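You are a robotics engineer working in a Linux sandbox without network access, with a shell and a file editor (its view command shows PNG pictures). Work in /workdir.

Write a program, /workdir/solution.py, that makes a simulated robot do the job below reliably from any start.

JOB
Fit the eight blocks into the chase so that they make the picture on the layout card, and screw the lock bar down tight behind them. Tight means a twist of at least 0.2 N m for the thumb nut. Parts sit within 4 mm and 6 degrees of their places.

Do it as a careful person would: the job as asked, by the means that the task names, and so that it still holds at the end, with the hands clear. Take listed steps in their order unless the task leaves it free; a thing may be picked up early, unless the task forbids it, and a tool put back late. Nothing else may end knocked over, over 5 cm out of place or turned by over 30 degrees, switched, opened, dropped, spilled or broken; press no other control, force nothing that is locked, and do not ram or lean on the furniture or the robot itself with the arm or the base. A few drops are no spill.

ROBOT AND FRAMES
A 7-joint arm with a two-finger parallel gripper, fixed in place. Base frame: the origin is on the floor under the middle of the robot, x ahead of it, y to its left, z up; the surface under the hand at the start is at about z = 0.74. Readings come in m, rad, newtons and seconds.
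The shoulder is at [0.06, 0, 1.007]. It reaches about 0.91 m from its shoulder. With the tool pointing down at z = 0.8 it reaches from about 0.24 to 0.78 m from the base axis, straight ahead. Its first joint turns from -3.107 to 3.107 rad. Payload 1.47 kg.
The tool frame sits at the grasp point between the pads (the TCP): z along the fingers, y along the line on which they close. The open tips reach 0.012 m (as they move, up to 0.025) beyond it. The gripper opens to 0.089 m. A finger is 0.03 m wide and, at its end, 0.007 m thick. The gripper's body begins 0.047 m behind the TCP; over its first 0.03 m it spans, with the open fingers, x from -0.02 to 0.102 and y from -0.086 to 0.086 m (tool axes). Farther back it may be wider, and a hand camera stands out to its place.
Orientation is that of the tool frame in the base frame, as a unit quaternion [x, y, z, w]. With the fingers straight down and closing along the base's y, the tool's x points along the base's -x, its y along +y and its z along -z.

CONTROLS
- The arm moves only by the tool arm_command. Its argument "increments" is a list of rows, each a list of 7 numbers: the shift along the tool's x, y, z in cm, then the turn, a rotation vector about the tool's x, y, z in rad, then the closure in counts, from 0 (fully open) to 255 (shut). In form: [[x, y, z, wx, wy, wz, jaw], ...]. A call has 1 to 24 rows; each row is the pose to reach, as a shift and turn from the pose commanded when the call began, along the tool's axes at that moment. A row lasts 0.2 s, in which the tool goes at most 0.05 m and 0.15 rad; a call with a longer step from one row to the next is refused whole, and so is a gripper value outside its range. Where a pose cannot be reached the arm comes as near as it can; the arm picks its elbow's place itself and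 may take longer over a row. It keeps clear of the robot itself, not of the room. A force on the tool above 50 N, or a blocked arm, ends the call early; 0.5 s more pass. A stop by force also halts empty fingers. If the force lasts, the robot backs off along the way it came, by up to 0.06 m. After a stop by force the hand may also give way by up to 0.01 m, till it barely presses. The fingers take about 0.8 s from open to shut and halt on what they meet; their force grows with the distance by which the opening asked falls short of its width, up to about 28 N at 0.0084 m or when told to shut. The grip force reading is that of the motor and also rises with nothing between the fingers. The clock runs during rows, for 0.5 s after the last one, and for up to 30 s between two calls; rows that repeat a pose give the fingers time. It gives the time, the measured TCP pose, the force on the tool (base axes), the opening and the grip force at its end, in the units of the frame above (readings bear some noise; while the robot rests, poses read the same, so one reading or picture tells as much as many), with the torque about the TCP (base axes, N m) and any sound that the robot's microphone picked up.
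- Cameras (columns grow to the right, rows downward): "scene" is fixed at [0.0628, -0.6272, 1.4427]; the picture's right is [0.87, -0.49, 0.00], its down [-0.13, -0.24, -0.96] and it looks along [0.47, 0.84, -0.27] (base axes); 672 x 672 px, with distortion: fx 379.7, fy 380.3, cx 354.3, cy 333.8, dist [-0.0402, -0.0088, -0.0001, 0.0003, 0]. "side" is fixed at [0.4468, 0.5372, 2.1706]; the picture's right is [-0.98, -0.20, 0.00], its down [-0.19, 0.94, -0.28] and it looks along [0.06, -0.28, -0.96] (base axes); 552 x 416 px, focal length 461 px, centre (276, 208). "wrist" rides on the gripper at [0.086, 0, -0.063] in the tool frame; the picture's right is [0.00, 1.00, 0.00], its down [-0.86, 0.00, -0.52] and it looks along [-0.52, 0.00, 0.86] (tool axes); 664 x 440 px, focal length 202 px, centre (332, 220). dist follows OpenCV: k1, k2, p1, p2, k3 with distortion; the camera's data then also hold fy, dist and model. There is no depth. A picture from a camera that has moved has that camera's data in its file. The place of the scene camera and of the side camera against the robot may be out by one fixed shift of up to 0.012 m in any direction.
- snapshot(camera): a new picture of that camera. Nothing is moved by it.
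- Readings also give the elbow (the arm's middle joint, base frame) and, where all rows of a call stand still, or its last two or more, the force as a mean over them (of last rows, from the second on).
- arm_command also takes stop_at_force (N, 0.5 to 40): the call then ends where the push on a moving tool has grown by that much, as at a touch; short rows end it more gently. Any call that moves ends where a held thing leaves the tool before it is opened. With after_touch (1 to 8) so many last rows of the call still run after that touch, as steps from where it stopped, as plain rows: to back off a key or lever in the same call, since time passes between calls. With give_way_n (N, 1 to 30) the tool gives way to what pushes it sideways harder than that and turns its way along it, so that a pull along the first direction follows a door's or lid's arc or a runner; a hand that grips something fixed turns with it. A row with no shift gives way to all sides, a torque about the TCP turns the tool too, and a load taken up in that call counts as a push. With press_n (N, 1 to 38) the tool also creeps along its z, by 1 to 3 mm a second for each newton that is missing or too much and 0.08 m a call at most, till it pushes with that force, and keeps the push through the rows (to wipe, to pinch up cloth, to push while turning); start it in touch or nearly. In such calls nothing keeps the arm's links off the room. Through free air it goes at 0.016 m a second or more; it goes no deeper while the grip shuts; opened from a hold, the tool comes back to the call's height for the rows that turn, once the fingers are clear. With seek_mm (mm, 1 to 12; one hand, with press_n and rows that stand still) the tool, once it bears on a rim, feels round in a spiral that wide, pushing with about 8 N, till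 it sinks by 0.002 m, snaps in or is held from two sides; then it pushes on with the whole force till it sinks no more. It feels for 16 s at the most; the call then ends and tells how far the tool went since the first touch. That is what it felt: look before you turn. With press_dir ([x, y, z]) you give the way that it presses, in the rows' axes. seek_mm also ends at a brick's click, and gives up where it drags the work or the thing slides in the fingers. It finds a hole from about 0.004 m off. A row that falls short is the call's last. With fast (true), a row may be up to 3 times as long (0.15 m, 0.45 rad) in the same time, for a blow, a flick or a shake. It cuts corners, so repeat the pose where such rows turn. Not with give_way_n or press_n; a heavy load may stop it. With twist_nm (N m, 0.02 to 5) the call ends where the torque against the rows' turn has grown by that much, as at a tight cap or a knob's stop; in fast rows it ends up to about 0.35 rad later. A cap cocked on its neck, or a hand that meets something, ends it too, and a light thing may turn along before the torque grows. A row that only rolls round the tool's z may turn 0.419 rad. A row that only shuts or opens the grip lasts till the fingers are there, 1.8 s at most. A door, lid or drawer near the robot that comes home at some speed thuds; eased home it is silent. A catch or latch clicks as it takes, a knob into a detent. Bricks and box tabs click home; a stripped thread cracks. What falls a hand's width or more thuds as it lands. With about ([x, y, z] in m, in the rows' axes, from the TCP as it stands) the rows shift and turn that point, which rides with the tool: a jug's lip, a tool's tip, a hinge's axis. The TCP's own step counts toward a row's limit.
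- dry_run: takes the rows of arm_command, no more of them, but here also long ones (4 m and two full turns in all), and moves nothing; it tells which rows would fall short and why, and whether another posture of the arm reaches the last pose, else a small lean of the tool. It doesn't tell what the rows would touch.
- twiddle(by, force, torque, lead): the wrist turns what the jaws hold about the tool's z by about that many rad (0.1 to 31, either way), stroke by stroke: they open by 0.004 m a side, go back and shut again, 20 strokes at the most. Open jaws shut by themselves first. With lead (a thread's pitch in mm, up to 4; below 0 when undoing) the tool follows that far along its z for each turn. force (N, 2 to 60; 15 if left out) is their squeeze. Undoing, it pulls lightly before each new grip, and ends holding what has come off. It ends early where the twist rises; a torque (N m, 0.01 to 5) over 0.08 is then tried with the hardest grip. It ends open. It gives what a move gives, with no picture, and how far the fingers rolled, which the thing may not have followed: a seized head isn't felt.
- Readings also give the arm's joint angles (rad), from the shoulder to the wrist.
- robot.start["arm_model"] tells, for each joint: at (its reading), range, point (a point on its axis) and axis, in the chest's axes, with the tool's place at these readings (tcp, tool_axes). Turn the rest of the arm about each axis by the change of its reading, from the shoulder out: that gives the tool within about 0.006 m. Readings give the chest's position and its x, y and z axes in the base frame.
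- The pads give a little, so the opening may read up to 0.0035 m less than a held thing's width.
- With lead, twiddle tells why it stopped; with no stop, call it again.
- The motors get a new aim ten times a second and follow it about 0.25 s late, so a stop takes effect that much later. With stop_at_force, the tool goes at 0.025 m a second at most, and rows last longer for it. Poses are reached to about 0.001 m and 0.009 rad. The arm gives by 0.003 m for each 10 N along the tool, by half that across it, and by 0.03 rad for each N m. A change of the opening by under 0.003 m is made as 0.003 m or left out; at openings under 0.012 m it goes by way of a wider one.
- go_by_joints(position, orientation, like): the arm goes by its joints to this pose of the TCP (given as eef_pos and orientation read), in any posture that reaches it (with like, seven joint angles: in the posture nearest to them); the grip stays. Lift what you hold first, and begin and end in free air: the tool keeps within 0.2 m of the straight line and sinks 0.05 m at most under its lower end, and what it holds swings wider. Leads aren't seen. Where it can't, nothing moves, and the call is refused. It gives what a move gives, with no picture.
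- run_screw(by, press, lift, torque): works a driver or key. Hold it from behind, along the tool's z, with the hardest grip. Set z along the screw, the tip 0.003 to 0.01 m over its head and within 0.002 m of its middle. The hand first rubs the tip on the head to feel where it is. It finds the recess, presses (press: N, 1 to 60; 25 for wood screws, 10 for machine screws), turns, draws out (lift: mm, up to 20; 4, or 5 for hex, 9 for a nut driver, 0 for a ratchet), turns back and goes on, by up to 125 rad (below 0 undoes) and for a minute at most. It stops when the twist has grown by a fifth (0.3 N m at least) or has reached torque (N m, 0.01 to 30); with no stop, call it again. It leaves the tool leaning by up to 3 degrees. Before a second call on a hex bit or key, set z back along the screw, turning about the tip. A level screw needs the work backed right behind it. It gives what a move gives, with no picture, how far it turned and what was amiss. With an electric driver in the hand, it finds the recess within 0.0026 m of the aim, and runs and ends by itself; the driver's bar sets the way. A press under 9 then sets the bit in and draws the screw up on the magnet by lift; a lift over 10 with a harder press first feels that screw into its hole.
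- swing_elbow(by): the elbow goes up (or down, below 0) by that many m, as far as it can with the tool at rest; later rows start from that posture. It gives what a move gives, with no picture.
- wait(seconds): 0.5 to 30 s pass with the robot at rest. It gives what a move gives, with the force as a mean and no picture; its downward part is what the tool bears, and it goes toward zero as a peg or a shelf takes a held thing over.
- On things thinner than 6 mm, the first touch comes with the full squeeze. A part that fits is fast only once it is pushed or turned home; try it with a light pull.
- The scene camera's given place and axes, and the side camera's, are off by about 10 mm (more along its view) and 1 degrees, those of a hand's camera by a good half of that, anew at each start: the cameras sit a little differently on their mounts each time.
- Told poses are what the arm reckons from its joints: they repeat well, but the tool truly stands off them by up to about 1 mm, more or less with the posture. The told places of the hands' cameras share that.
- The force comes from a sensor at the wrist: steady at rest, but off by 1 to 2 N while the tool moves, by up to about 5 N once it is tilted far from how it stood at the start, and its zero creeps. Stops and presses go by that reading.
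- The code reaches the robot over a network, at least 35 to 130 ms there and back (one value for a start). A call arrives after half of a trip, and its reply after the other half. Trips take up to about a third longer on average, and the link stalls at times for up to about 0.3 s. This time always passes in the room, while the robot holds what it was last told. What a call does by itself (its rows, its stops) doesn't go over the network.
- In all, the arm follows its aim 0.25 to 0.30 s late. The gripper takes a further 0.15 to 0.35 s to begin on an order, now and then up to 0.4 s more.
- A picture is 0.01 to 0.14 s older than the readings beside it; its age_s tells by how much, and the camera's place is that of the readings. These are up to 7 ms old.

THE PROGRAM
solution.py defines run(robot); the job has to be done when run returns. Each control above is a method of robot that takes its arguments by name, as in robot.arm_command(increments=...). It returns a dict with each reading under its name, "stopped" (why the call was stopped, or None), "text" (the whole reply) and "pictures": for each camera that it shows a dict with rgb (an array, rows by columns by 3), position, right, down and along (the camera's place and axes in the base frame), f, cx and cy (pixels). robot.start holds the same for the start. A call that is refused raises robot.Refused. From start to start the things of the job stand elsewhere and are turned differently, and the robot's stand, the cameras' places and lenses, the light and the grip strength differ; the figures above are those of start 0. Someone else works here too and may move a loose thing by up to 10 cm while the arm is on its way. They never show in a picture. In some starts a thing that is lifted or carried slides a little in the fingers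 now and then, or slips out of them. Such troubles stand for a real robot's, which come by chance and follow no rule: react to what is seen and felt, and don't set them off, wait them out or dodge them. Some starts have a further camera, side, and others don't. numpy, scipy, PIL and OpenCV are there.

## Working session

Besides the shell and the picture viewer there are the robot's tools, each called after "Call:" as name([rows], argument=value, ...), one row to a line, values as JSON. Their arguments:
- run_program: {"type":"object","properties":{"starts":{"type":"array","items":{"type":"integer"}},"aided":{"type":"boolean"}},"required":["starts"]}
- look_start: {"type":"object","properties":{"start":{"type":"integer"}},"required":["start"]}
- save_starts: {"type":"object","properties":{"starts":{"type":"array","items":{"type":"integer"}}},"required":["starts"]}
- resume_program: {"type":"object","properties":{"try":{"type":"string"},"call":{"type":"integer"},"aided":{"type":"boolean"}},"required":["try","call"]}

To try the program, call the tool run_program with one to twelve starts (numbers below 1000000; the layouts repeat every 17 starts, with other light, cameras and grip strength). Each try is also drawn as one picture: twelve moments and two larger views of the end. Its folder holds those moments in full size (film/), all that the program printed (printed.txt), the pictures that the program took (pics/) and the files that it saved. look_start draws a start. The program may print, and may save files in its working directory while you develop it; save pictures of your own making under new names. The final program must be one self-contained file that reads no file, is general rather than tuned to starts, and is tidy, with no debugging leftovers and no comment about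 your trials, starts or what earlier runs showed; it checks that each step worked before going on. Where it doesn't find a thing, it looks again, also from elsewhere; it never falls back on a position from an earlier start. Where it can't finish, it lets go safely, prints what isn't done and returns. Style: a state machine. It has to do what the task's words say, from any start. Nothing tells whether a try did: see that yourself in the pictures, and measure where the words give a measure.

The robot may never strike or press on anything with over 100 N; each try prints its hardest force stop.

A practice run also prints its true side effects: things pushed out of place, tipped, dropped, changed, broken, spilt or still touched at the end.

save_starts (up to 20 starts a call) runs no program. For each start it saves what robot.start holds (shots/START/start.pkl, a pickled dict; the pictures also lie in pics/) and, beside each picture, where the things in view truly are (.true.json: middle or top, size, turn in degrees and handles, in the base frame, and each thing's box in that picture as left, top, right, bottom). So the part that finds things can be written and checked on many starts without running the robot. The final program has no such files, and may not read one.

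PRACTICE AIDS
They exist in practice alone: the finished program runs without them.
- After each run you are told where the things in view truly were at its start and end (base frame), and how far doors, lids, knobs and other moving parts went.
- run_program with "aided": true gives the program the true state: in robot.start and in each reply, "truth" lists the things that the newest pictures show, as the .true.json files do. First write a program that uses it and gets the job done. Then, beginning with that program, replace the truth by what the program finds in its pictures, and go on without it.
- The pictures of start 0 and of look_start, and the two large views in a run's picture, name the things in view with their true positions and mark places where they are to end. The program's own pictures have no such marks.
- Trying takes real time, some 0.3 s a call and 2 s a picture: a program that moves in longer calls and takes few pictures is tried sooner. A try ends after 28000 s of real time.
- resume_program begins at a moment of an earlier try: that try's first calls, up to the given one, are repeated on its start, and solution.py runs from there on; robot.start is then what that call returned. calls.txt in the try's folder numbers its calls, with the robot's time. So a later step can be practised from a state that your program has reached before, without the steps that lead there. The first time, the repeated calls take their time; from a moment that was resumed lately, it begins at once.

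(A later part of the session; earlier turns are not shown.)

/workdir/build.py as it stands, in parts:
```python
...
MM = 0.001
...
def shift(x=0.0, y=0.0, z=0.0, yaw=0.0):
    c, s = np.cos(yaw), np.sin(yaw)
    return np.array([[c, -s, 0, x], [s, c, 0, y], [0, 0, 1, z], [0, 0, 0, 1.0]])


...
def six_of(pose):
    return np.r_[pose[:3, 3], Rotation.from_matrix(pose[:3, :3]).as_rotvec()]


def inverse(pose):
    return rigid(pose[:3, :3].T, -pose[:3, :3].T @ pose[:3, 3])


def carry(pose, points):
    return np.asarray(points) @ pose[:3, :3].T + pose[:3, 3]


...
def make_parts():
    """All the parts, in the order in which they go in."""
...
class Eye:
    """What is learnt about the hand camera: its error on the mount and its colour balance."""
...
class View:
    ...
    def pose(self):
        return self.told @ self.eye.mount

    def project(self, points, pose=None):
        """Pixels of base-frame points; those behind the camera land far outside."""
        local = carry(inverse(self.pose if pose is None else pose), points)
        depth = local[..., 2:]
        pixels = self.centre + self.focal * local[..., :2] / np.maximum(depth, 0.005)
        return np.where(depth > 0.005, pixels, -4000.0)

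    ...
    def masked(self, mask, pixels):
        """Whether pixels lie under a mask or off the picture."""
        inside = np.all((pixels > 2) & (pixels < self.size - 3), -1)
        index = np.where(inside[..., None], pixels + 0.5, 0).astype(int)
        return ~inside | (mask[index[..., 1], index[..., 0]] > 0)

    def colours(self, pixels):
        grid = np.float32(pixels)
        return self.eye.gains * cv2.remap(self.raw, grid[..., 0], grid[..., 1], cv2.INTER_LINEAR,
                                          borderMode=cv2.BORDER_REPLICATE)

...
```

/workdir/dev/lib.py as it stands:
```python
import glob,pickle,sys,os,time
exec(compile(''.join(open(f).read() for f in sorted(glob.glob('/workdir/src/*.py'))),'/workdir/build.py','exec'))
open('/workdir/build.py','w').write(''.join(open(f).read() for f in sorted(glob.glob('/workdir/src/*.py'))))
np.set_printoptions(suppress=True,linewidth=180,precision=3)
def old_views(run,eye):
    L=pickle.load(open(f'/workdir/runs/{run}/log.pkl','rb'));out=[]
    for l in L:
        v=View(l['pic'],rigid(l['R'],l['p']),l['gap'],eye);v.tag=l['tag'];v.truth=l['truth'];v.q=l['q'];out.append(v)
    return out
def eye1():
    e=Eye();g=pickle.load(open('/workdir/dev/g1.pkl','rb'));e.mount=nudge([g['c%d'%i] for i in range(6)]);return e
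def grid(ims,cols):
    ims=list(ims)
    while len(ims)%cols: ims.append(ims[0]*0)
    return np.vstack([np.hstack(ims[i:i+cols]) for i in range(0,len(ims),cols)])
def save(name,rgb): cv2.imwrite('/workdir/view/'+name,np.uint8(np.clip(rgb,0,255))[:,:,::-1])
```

Call:
run_program(starts=[20,23,24,25,26,28,29,30,31,32], aided=true)

```text
start 20: the program ran to its end; ended at 37 s after 22 calls; force stops 0; side effects: none; picture: runs/008_start20/film.png
truly, at the start (base frame, m): hook block middle [0.458, 0.152, 0.752], turned 10.0 degrees; large square block middle [-0.031, 0.513, 0.752], turned 64.0 degrees; zigzag block middle [0.482, 0.41, 0.752], turned 24.0 degrees; branch block middle [0.162, 0.419, 0.752], turned -126.0 degrees; long block middle [0.084, 0.586, 0.752], turned -86.0 degrees; corner block middle [0.106, 0.479, 0.752], turned 111.0 degrees; short block middle [0.298, 0.209, 0.752], turned -135.0 degrees; small square block middle [0.357, 0.189, 0.752], turned 3.0 degrees; lock bar middle [0.674, 0.109, 0.757], turned 174.0 degrees; thumb nut middle [0.17, 0.664, 0.751], turned 139.0 degrees; thumb nut middle [-0.006, 0.627, 0.751], turned 1.0 degrees
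truly, at the end (base frame, m): hook block middle [0.458, 0.152, 0.752], turned 10.0 degrees; large square block middle [-0.031, 0.513, 0.752], turned 64.0 degrees; zigzag block middle [0.482, 0.41, 0.752], turned 24.0 degrees; branch block middle [0.162, 0.419, 0.752], turned -126.0 degrees; long block middle [0.084, 0.586, 0.752], turned -86.0 degrees; corner block middle [0.106, 0.479, 0.752], turned 111.0 degrees; short block middle [0.298, 0.209, 0.752], turned -135.0 degrees; small square block middle [0.357, 0.189, 0.752], turned 3.0 degrees; lock bar middle [0.674, 0.109, 0.757], turned 174.0 degrees; thumb nut middle [0.17, 0.664, 0.751], turned 139.0 degrees; thumb nut middle [-0.006, 0.627, 0.751], turned 1.0 degrees

start 23: the program ran to its end; ended at 41 s after 23 calls; force stops 0; side effects: none; picture: runs/008_start23/film.png
truly, at the start (base frame, m): hook block middle [0.567, 0.07, 0.752], turned 89.0 degrees; large square block middle [0.16, 0.534, 0.752], turned 51.0 degrees; zigzag block middle [0.531, 0.27, 0.752], turned 46.0 degrees; branch block middle [0.205, 0.434, 0.752], turned -29.0 degrees; long block middle [0.311, 0.629, 0.752], turned 134.0 degrees; corner block middle [0.348, 0.473, 0.752], turned 156.0 degrees; short block middle [0.423, 0.137, 0.752], turned 134.0 degrees; small square block middle [0.648, 0.137, 0.752], turned 64.0 degrees; lock bar middle [0.704, -0.015, 0.757], turned 106.0 degrees; thumb nut middle [0.197, 0.629, 0.751], turned 51.0 degrees; thumb nut middle [0.24, 0.774, 0.751], turned 172.0 degrees
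truly, at the end (base frame, m): hook block middle [0.567, 0.07, 0.752], turned 89.0 degrees; large square block middle [0.16, 0.534, 0.752], turned 51.0 degrees; zigzag block middle [0.531, 0.27, 0.752], turned 46.0 degrees; branch block middle [0.205, 0.434, 0.752], turned -29.0 degrees; long block middle [0.311, 0.629, 0.752], turned 134.0 degrees; corner block middle [0.348, 0.473, 0.752], turned 156.0 degrees; short block middle [0.423, 0.137, 0.752], turned 134.0 degrees; small square block middle [0.648, 0.137, 0.752], turned 64.0 degrees; lock bar middle [0.704, -0.015, 0.757], turned 106.0 degrees; thumb nut middle [0.197, 0.629, 0.751], turned 51.0 degrees; thumb nut middle [0.24, 0.774, 0.751], turned 172.0 degrees; layout card middle [0.565, 0.554, 0.873], turned -55.0 degrees

start 24: the program ran to its end; ended at 38 s after 21 calls; force stops 0; side effects: none; picture: runs/008_start24/film.png
truly, at the start (base frame, m): hook block middle [0.294, -0.481, 0.752], turned 46.0 degrees; large square block middle [0.414, 0.144, 0.752], turned -27.0 degrees; zigzag block middle [0.532, -0.379, 0.752], turned -37.0 degrees; branch block middle [0.349, 0.043, 0.752], turned -71.0 degrees; long block middle [0.514, 0.052, 0.752], turned 152.0 degrees; corner block middle [0.488, -0.043, 0.752], turned -71.0 degrees; short block middle [0.376, -0.36, 0.752], turned 152.0 degrees; small square block middle [0.408, -0.435, 0.752], turned -51.0 degrees; lock bar middle [0.348, -0.608, 0.757], turned 9.0 degrees; thumb nut middle [0.575, -0.173, 0.751], turned 42.0 degrees; thumb nut middle [0.589, 0.335, 0.751], turned 60.0 degrees
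truly, at the end (base frame, m): hook block middle [0.294, -0.481, 0.752], turned 46.0 degrees; large square block middle [0.414, 0.144, 0.752], turned -27.0 degrees; zigzag block middle [0.532, -0.379, 0.752], turned -37.0 degrees; branch block middle [0.349, 0.043, 0.752], turned -71.0 degrees; long block middle [0.514, 0.052, 0.752], turned 152.0 degrees; corner block middle [0.488, -0.043, 0.752], turned -71.0 degrees; short block middle [0.376, -0.36, 0.752], turned 152.0 degrees; small square block middle [0.408, -0.435, 0.752], turned -51.0 degrees; lock bar middle [0.348, -0.608, 0.757], turned 9.0 degrees; thumb nut middle [0.575, -0.173, 0.751], turned 42.0 degrees; thumb nut middle [0.589, 0.335, 0.751], turned 60.0 degrees

start 25: the program ran to its end; ended at 25 s after 17 calls; force stops 0; side effects: none; picture: runs/008_start25/film.png
truly, at the start (base frame, m): hook block middle [0.643, -0.048, 0.752], turned 16.0 degrees; large square block middle [0.257, 0.404, 0.752], turned 118.0 degrees; zigzag block middle [0.736, 0.16, 0.752], turned 55.0 degrees; branch block middle [0.382, 0.367, 0.752], turned -155.0 degrees; long block middle [0.466, 0.426, 0.752], turned -156.0 degrees; corner block middle [0.567, 0.446, 0.752], turned 128.0 degrees; short block middle [0.65, 0.12, 0.752], turned 9.0 degrees; small square block middle [0.718, 0.034, 0.752], turned 128.0 degrees; lock bar middle [0.76, -0.112, 0.757], turned 105.0 degrees; thumb nut middle [0.654, 0.429, 0.751], turned 27.0 degrees; thumb nut middle [0.666, 0.33, 0.751], turned 52.0 degrees
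truly, at the end (base frame, m): hook block middle [0.643, -0.048, 0.752], turned 16.0 degrees; large square block middle [0.257, 0.404, 0.752], turned 118.0 degrees; zigzag block middle [0.736, 0.16, 0.752], turned 55.0 degrees; branch block middle [0.382, 0.367, 0.752], turned -155.0 degrees; long block middle [0.466, 0.426, 0.752], turned -156.0 degrees; corner block middle [0.567, 0.446, 0.752], turned 128.0 degrees; short block middle [0.65, 0.12, 0.752], turned 9.0 degrees; small square block middle [0.718, 0.034, 0.752], turned 128.0 degrees; lock bar middle [0.76, -0.112, 0.757], turned 105.0 degrees; thumb nut middle [0.654, 0.429, 0.751], turned 27.0 degrees; thumb nut middle [0.666, 0.33, 0.751], turned 52.0 degrees

start 26: the program ran to its end; ended at 43 s after 23 calls; force stops 0; side effects: none; picture: runs/008_start26/film.png
truly, at the start (base frame, m): hook block middle [0.636, 0.074, 0.752], turned 20.0 degrees; large square block middle [0.171, 0.435, 0.752], turned 148.0 degrees; zigzag block middle [0.631, 0.328, 0.752], turned 39.0 degrees; branch block middle [0.295, 0.417, 0.752], turned -74.0 degrees; long block middle [0.263, 0.61, 0.752], turned -103.0 degrees; corner block middle [0.378, 0.555, 0.752], turned 145.0 degrees; short block middle [0.453, 0.17, 0.752], turned -164.0 degrees; small square block middle [0.672, 0.191, 0.752], turned 81.0 degrees; lock bar middle [0.851, 0.071, 0.757], turned -103.0 degrees; thumb nut middle [0.461, 0.556, 0.751], turned 33.0 degrees; thumb nut middle [0.401, 0.713, 0.751], turned 8.0 degrees
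truly, at the end (base frame, m): hook block middle [0.636, 0.074, 0.752], turned 20.0 degrees; large square block middle [0.171, 0.435, 0.752], turned 148.0 degrees; zigzag block middle [0.631, 0.328, 0.752], turned 39.0 degrees; branch block middle [0.295, 0.417, 0.752], turned -74.0 degrees; long block middle [0.263, 0.61, 0.752], turned -103.0 degrees; corner block middle [0.378, 0.555, 0.752], turned 145.0 degrees; short block middle [0.453, 0.17, 0.752], turned -164.0 degrees; small square block middle [0.672, 0.191, 0.752], turned 81.0 degrees; lock bar middle [0.851, 0.071, 0.757], turned -103.0 degrees; thumb nut middle [0.461, 0.556, 0.751], turned 33.0 degrees; thumb nut middle [0.401, 0.713, 0.751], turned 8.0 degrees

start 28: the program ran to its end; ended at 27 s after 17 calls; force stops 0; side effects: none; picture: runs/008_start28/film.png
truly, at the start (base frame, m): hook block middle [0.427, -0.164, 0.752], turned 168.0 degrees; large square block middle [0.391, 0.429, 0.752], turned -3.0 degrees; zigzag block middle [0.654, 0.003, 0.752], turned -24.0 degrees; branch block middle [0.335, 0.269, 0.752], turned -67.0 degrees; long block middle [0.491, 0.441, 0.752], turned 57.0 degrees; corner block middle [0.533, 0.353, 0.752], turned 114.0 degrees; short block middle [0.519, -0.023, 0.752], turned 25.0 degrees; small square block middle [0.599, -0.164, 0.752], turned 24.0 degrees; lock bar middle [0.604, -0.338, 0.757], turned -152.0 degrees; thumb nut middle [0.367, 0.083, 0.751], turned 28.0 degrees; thumb nut middle [0.304, 0.378, 0.751], turned -103.0 degrees
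truly, at the end (base frame, m): hook block middle [0.427, -0.164, 0.752], turned 168.0 degrees; large square block middle [0.391, 0.429, 0.752], turned -3.0 degrees; zigzag block middle [0.654, 0.003, 0.752], turned -24.0 degrees; branch block middle [0.335, 0.269, 0.752], turned -67.0 degrees; long block middle [0.491, 0.441, 0.752], turned 57.0 degrees; corner block middle [0.533, 0.353, 0.752], turned 114.0 degrees; short block middle [0.519, -0.023, 0.752], turned 25.0 degrees; small square block middle [0.599, -0.164, 0.752], turned 24.0 degrees; lock bar middle [0.604, -0.338, 0.757], turned -152.0 degrees; thumb nut middle [0.367, 0.083, 0.751], turned 28.0 degrees; thumb nut middle [0.304, 0.378, 0.751], turned -103.0 degrees; layout card middle [0.718, 0.293, 0.873], turned -81.0 degrees

start 29: the program ran to its end; ended at 36 s after 21 calls; force stops 0; side effects: none; picture: runs/008_start29/film.png
truly, at the start (base frame, m): hook block middle [0.579, -0.031, 0.752], turned -49.0 degrees; large square block middle [0.199, 0.398, 0.752], turned 58.0 degrees; zigzag block middle [0.647, 0.195, 0.752], turned 57.0 degrees; branch block middle [0.247, 0.289, 0.752], turned -55.0 degrees; long block middle [0.324, 0.47, 0.752], turned -146.0 degrees; corner block middle [0.329, 0.376, 0.752], turned 134.0 degrees; short block middle [0.533, 0.092, 0.752], turned -133.0 degrees; small square block middle [0.693, 0.113, 0.752], turned -149.0 degrees; lock bar middle [0.674, -0.188, 0.757], turned -154.0 degrees; thumb nut middle [0.385, 0.154, 0.751], turned 35.0 degrees; thumb nut middle [0.481, 0.358, 0.751], turned -16.0 degrees
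truly, at the end (base frame, m): hook block middle [0.579, -0.031, 0.752], turned -49.0 degrees; large square block middle [0.199, 0.398, 0.752], turned 58.0 degrees; zigzag block middle [0.647, 0.195, 0.752], turned 57.0 degrees; branch block middle [0.247, 0.289, 0.752], turned -55.0 degrees; long block middle [0.324, 0.47, 0.752], turned -146.0 degrees; corner block middle [0.329, 0.376, 0.752], turned 134.0 degrees; short block middle [0.533, 0.092, 0.752], turned -133.0 degrees; small square block middle [0.693, 0.113, 0.752], turned -149.0 degrees; lock bar middle [0.674, -0.188, 0.757], turned -154.0 degrees; thumb nut middle [0.385, 0.154, 0.751], turned 35.0 degrees; thumb nut middle [0.481, 0.358, 0.751], turned -16.0 degrees

start 30: the program ran to its end; ended at 16 s after 13 calls; force stops 0; side effects: none; picture: runs/008_start30/film.png
truly, at the start (base frame, m): hook block middle [0.542, 0.182, 0.752], turned -125.0 degrees; large square block middle [0.083, 0.551, 0.752], turned 27.0 degrees; zigzag block middle [0.523, 0.428, 0.752], turned 31.0 degrees; branch block middle [0.227, 0.453, 0.752], turned 170.0 degrees; long block middle [0.197, 0.696, 0.752], turned -61.0 degrees; corner block middle [0.338, 0.7, 0.752], turned 128.0 degrees; short block middle [0.428, 0.295, 0.752], turned -167.0 degrees; small square block middle [0.612, 0.311, 0.752], turned 27.0 degrees; lock bar middle [0.681, 0.163, 0.757], turned 17.0 degrees; thumb nut middle [0.023, 0.733, 0.751], turned -169.0 degrees; thumb nut middle [0.275, 0.751, 0.751], turned -122.0 degrees
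truly, at the end (base frame, m): hook block middle [0.542, 0.182, 0.752], turned -125.0 degrees; large square block middle [0.083, 0.551, 0.752], turned 27.0 degrees; zigzag block middle [0.523, 0.428, 0.752], turned 31.0 degrees; branch block middle [0.227, 0.453, 0.752], turned 170.0 degrees; long block middle [0.197, 0.696, 0.752], turned -61.0 degrees; corner block middle [0.338, 0.7, 0.752], turned 128.0 degrees; short block middle [0.428, 0.295, 0.752], turned -167.0 degrees; small square block middle [0.612, 0.311, 0.752], turned 27.0 degrees; lock bar middle [0.681, 0.163, 0.757], turned 17.0 degrees; thumb nut middle [0.023, 0.733, 0.751], turned -169.0 degrees; thumb nut middle [0.275, 0.751, 0.751], turned -122.0 degrees

start 31: the program ran to its end; ended at 55 s after 27 calls; force stops 0; side effects: none; picture: runs/008_start31/film.png
truly, at the start (base frame, m): hook block middle [0.573, 0.023, 0.752], turned 128.0 degrees; large square block middle [0.245, 0.479, 0.752], turned 165.0 degrees; zigzag block middle [0.639, 0.172, 0.752], turned 99.0 degrees; branch block middle [0.3, 0.391, 0.752], turned -75.0 degrees; long block middle [0.456, 0.555, 0.752], turned -113.0 degrees; corner block middle [0.398, 0.424, 0.752], turned 161.0 degrees; short block middle [0.408, 0.147, 0.752], turned -109.0 degrees; small square block middle [0.716, 0.234, 0.752], turned -1.0 degrees; lock bar middle [0.708, 0.02, 0.757], turned 37.0 degrees; thumb nut middle [0.525, 0.489, 0.751], turned 110.0 degrees; thumb nut middle [0.28, 0.676, 0.751], turned 136.0 degrees
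truly, at the end (base frame, m): hook block middle [0.573, 0.023, 0.752], turned 128.0 degrees; large square block middle [0.245, 0.479, 0.752], turned 165.0 degrees; zigzag block middle [0.639, 0.172, 0.752], turned 99.0 degrees; branch block middle [0.3, 0.391, 0.752], turned -75.0 degrees; long block middle [0.456, 0.555, 0.752], turned -113.0 degrees; corner block middle [0.398, 0.424, 0.752], turned 161.0 degrees; short block middle [0.408, 0.147, 0.752], turned -109.0 degrees; small square block middle [0.716, 0.234, 0.752], turned -1.0 degrees; lock bar middle [0.708, 0.02, 0.757], turned 37.0 degrees; thumb nut middle [0.525, 0.489, 0.751], turned 110.0 degrees; thumb nut middle [0.28, 0.676, 0.751], turned 136.0 degrees; layout card middle [0.714, 0.574, 0.873], turned -43.0 degrees

start 32: the program ran to its end; ended at 56 s after 27 calls; force stops 0; side effects: none; picture: runs/008_start32/film.png
truly, at the start (base frame, m): hook block middle [0.526, 0.085, 0.752], turned 110.0 degrees; large square block middle [0.068, 0.478, 0.752], turned 36.0 degrees; zigzag block middle [0.538, 0.307, 0.752], turned -142.0 degrees; branch block middle [0.147, 0.378, 0.752], turned -65.0 degrees; long block middle [0.222, 0.609, 0.752], turned -138.0 degrees; corner block middle [0.26, 0.5, 0.752], turned -81.0 degrees; short block middle [0.419, 0.193, 0.752], turned -120.0 degrees; small square block middle [0.542, 0.206, 0.752], turned 49.0 degrees; lock bar middle [0.733, 0.213, 0.757], turned 55.0 degrees; thumb nut middle [-0.027, 0.57, 0.751], turned 144.0 degrees; thumb nut middle [0.241, 0.302, 0.751], turned -46.0 degrees; layout card middle [0.542, 0.561, 0.873], turned -28.0 degrees
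truly, at the end (base frame, m): hook block middle [0.526, 0.085, 0.752], turned 110.0 degrees; large square block middle [0.068, 0.478, 0.752], turned 36.0 degrees; zigzag block middle [0.538, 0.307, 0.752], turned -142.0 degrees; branch block middle [0.147, 0.378, 0.752], turned -65.0 degrees; long block middle [0.222, 0.609, 0.752], turned -138.0 degrees; corner block middle [0.26, 0.5, 0.752], turned -81.0 degrees; short block middle [0.419, 0.193, 0.752], turned -120.0 degrees; small square block middle [0.542, 0.206, 0.752], turned 49.0 degrees; lock bar middle [0.733, 0.213, 0.757], turned 55.0 degrees; thumb nut middle [-0.027, 0.57, 0.751], turned 144.0 degrees; thumb nut middle [0.241, 0.302, 0.751], turned -46.0 degrees; layout card middle [0.542, 0.561, 0.873], turned -28.0 degrees
```

```bash
cd /workdir/dev; python3 - <<'E'
from lib import *
ims=[]
for r in sorted(glob.glob('../runs/00[78]_*')):
    V=old_views(os.path.basename(r),Eye())
    ims.append(V[3].raw)
save('a.png',grid(ims[:12],3))
E
```

```text
(no output)
```

View /workdir/view/a.png

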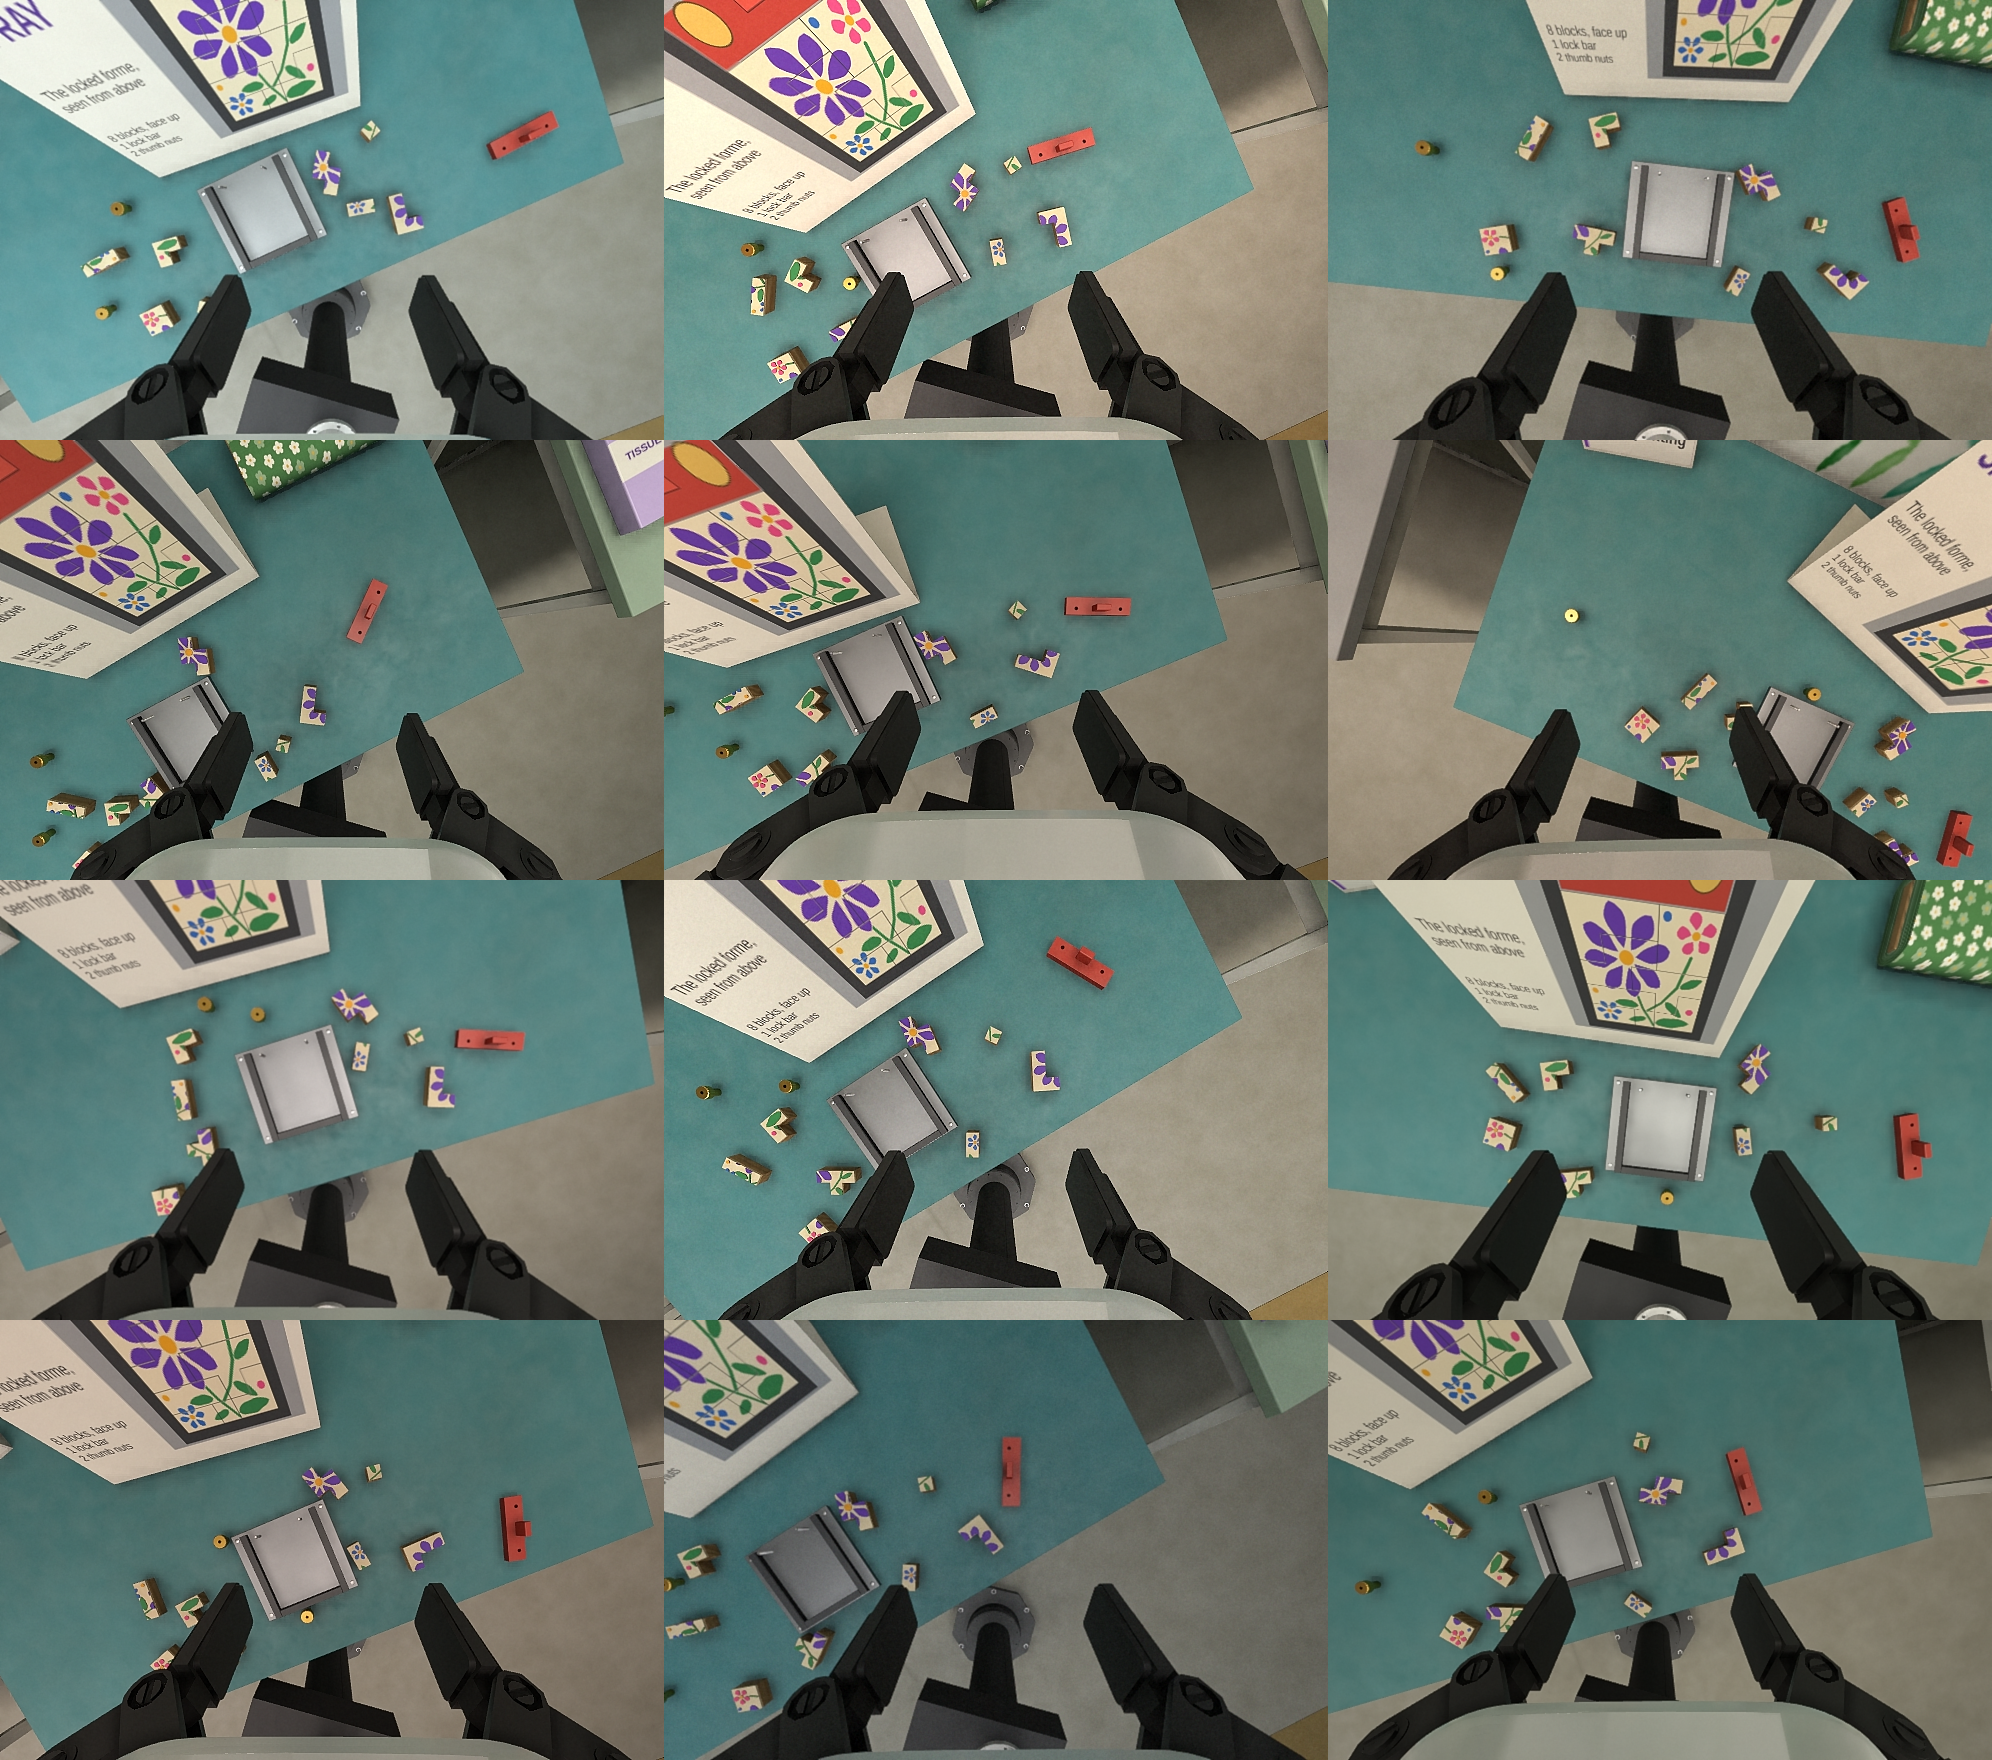

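```bash
cd /workdir/dev; cat >> lib.py <<'E'
def truth_pose(t):
    p=shift(*t['centre'][:2],t['foot_top_z'][0],np.radians(t['yaw']))
    return p@shift(0,0.005) if t['name']=='lock bar' else p
def all_truth(V):
    T={}
    for v in V:
        for t in v.truth: T[(t['name'],round(t['centre'][0],2),round(t['centre'][1],2))]=t
    return list(T.values())
RUNS=[os.path.basename(r) for r in sorted(glob.glob('/workdir/runs/00[78]_*'))]
E
python3 - <<'E'
from lib import *
parts={p.name:p for p in make_parts()}
for r in RUNS:
    V=old_views(r,Eye());v=V[3];T=all_truth(V)
    L=pickle.load(open(f'/workdir/runs/{r}/log.pkl','rb'))
    tab=[]
    for w in V:
        a=w.raw.reshape(-1,3);m=(a[:,1]>1.2*a[:,0])&(a[:,2]>1.2*a[:,0]);tab.append(np.median(a[m],0))
    def col(name,pt):
        t=[t for t in T if t['name']==name][0];P=carry(truth_pose(t),np.array([pt])*MM)
        w=min(V,key=lambda w:np.linalg.norm(w.pose[:2,3]-P[0,:2])+9*w.masked(w.fingers,w.project(P))[0])
        i=V.index(w);return np.int32(w.colours(w.project(P)[None])[0,0]/tab[i]*[70,120,120])
    print(r[-2:],round(v.focal),v.size,six_of(inverse(v.tool)@v.told)[:3]*1000,[k for k in L[0]['pic'] if k in('dist','fy')],np.int32(tab[3]),np.round(np.ptp(np.array(tab)[:,1])),'cream',col('hook block',(-27,18,22)),'pur',col('hook block',(2,10,22)),'grn',col('corner block',(-3,-15,22)),'red',col('lock bar',(30,-5,12)),'nut',col('thumb nut',(7,0,23)))
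E
```

```text
17 202 [664 440] [ 86.243  -0.104 -63.324] [] [ 90 146 147] 18.0 cream [184 186 154] pur [ 91  66 152] grn [ 62 125  79] red [153  66  57] nut [134 119  57]
19 202 [664 440] [ 86.262  -0.009 -63.667] [] [106 151 143] 30.0 cream [175 175 146] pur [ 83  57 145] grn [ 60 127  78] red [145  76  69] nut [59 59 36]
22 202 [664 440] [ 86.19   -0.216 -63.107] [] [ 82 123 118] 24.0 cream [200 200 165] pur [ 93  72 154] grn [ 64 119  70] red [149  74  66] nut [114  98  41]
20 202 [664 440] [ 86.157   0.516 -63.043] [] [ 80 120 116] 18.0 cream [166 169 142] pur [109 100 127] grn [175 198 175] red [141  91  85] nut [ 84 108  91]
23 202 [664 440] [ 88.31   -0.304 -62.01 ] [] [ 80 118 112] 11.0 cream [85 92 73] pur [ 92  73 150] grn [59 96 53] red [165  74  64] nut [156 140  71]
24 202 [664 440] [ 86.339   0.078 -63.11 ] [] [ 85 122 114] 24.0 cream [181 198 166] pur [ 92  74 132] grn [ 59 119  75] red [152  85  78] nut [194 233 156]
25 202 [664 440] [ 86.272  -0.225 -63.242] [] [ 86 129 126] 11.0 cream [190 193 159] pur [ 96  73 155] grn [ 58 128  77] red [158  73  64] nut [111 111  71]
26 202 [664 440] [ 86.44    0.183 -63.762] [] [ 87 132 127] 13.0 cream [182 187 156] pur [ 94  71 155] grn [ 59 122  74] red [148  62  54] nut [69 89 68]
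28 202 [664 440] [ 86.266   0.186 -63.402] [] [ 82 126 119] 13.0 cream [182 187 156] pur [ 93  81 130] grn [ 89 128  83] red [165  82  72] nut [208 224 152]
29 202 [664 440] [ 86.057  -0.05  -63.145] [] [ 76 110 106] 9.0 cream [192 195 161] pur [ 97  72 163] grn [ 66 130  84] red [163  97  90] nut [226 215 110]
30 202 [664 440] [ 86.244  -0.045 -63.121] [] [ 63 100 101] 14.0 cream [185 186 151] pur [ 89  67 151] grn [ 52 126  73] red [155  74  66] nut [117  99  41]
31 202 [664 440] [ 86.209   0.298 -63.367] [] [ 70 107 102] 24.0 cream [177 176 148] pur [ 96  69 159] grn [ 75 118  74] red [153  73  64] nut [73 57  7]
32 202 [664 440] [ 85.912  -0.332 -63.365] [] [104 164 166] 22.0 cream [163 175 156] pur [104  85 156] grn [ 62 122  78] red [148  72  60] nut [103 137 120]
```

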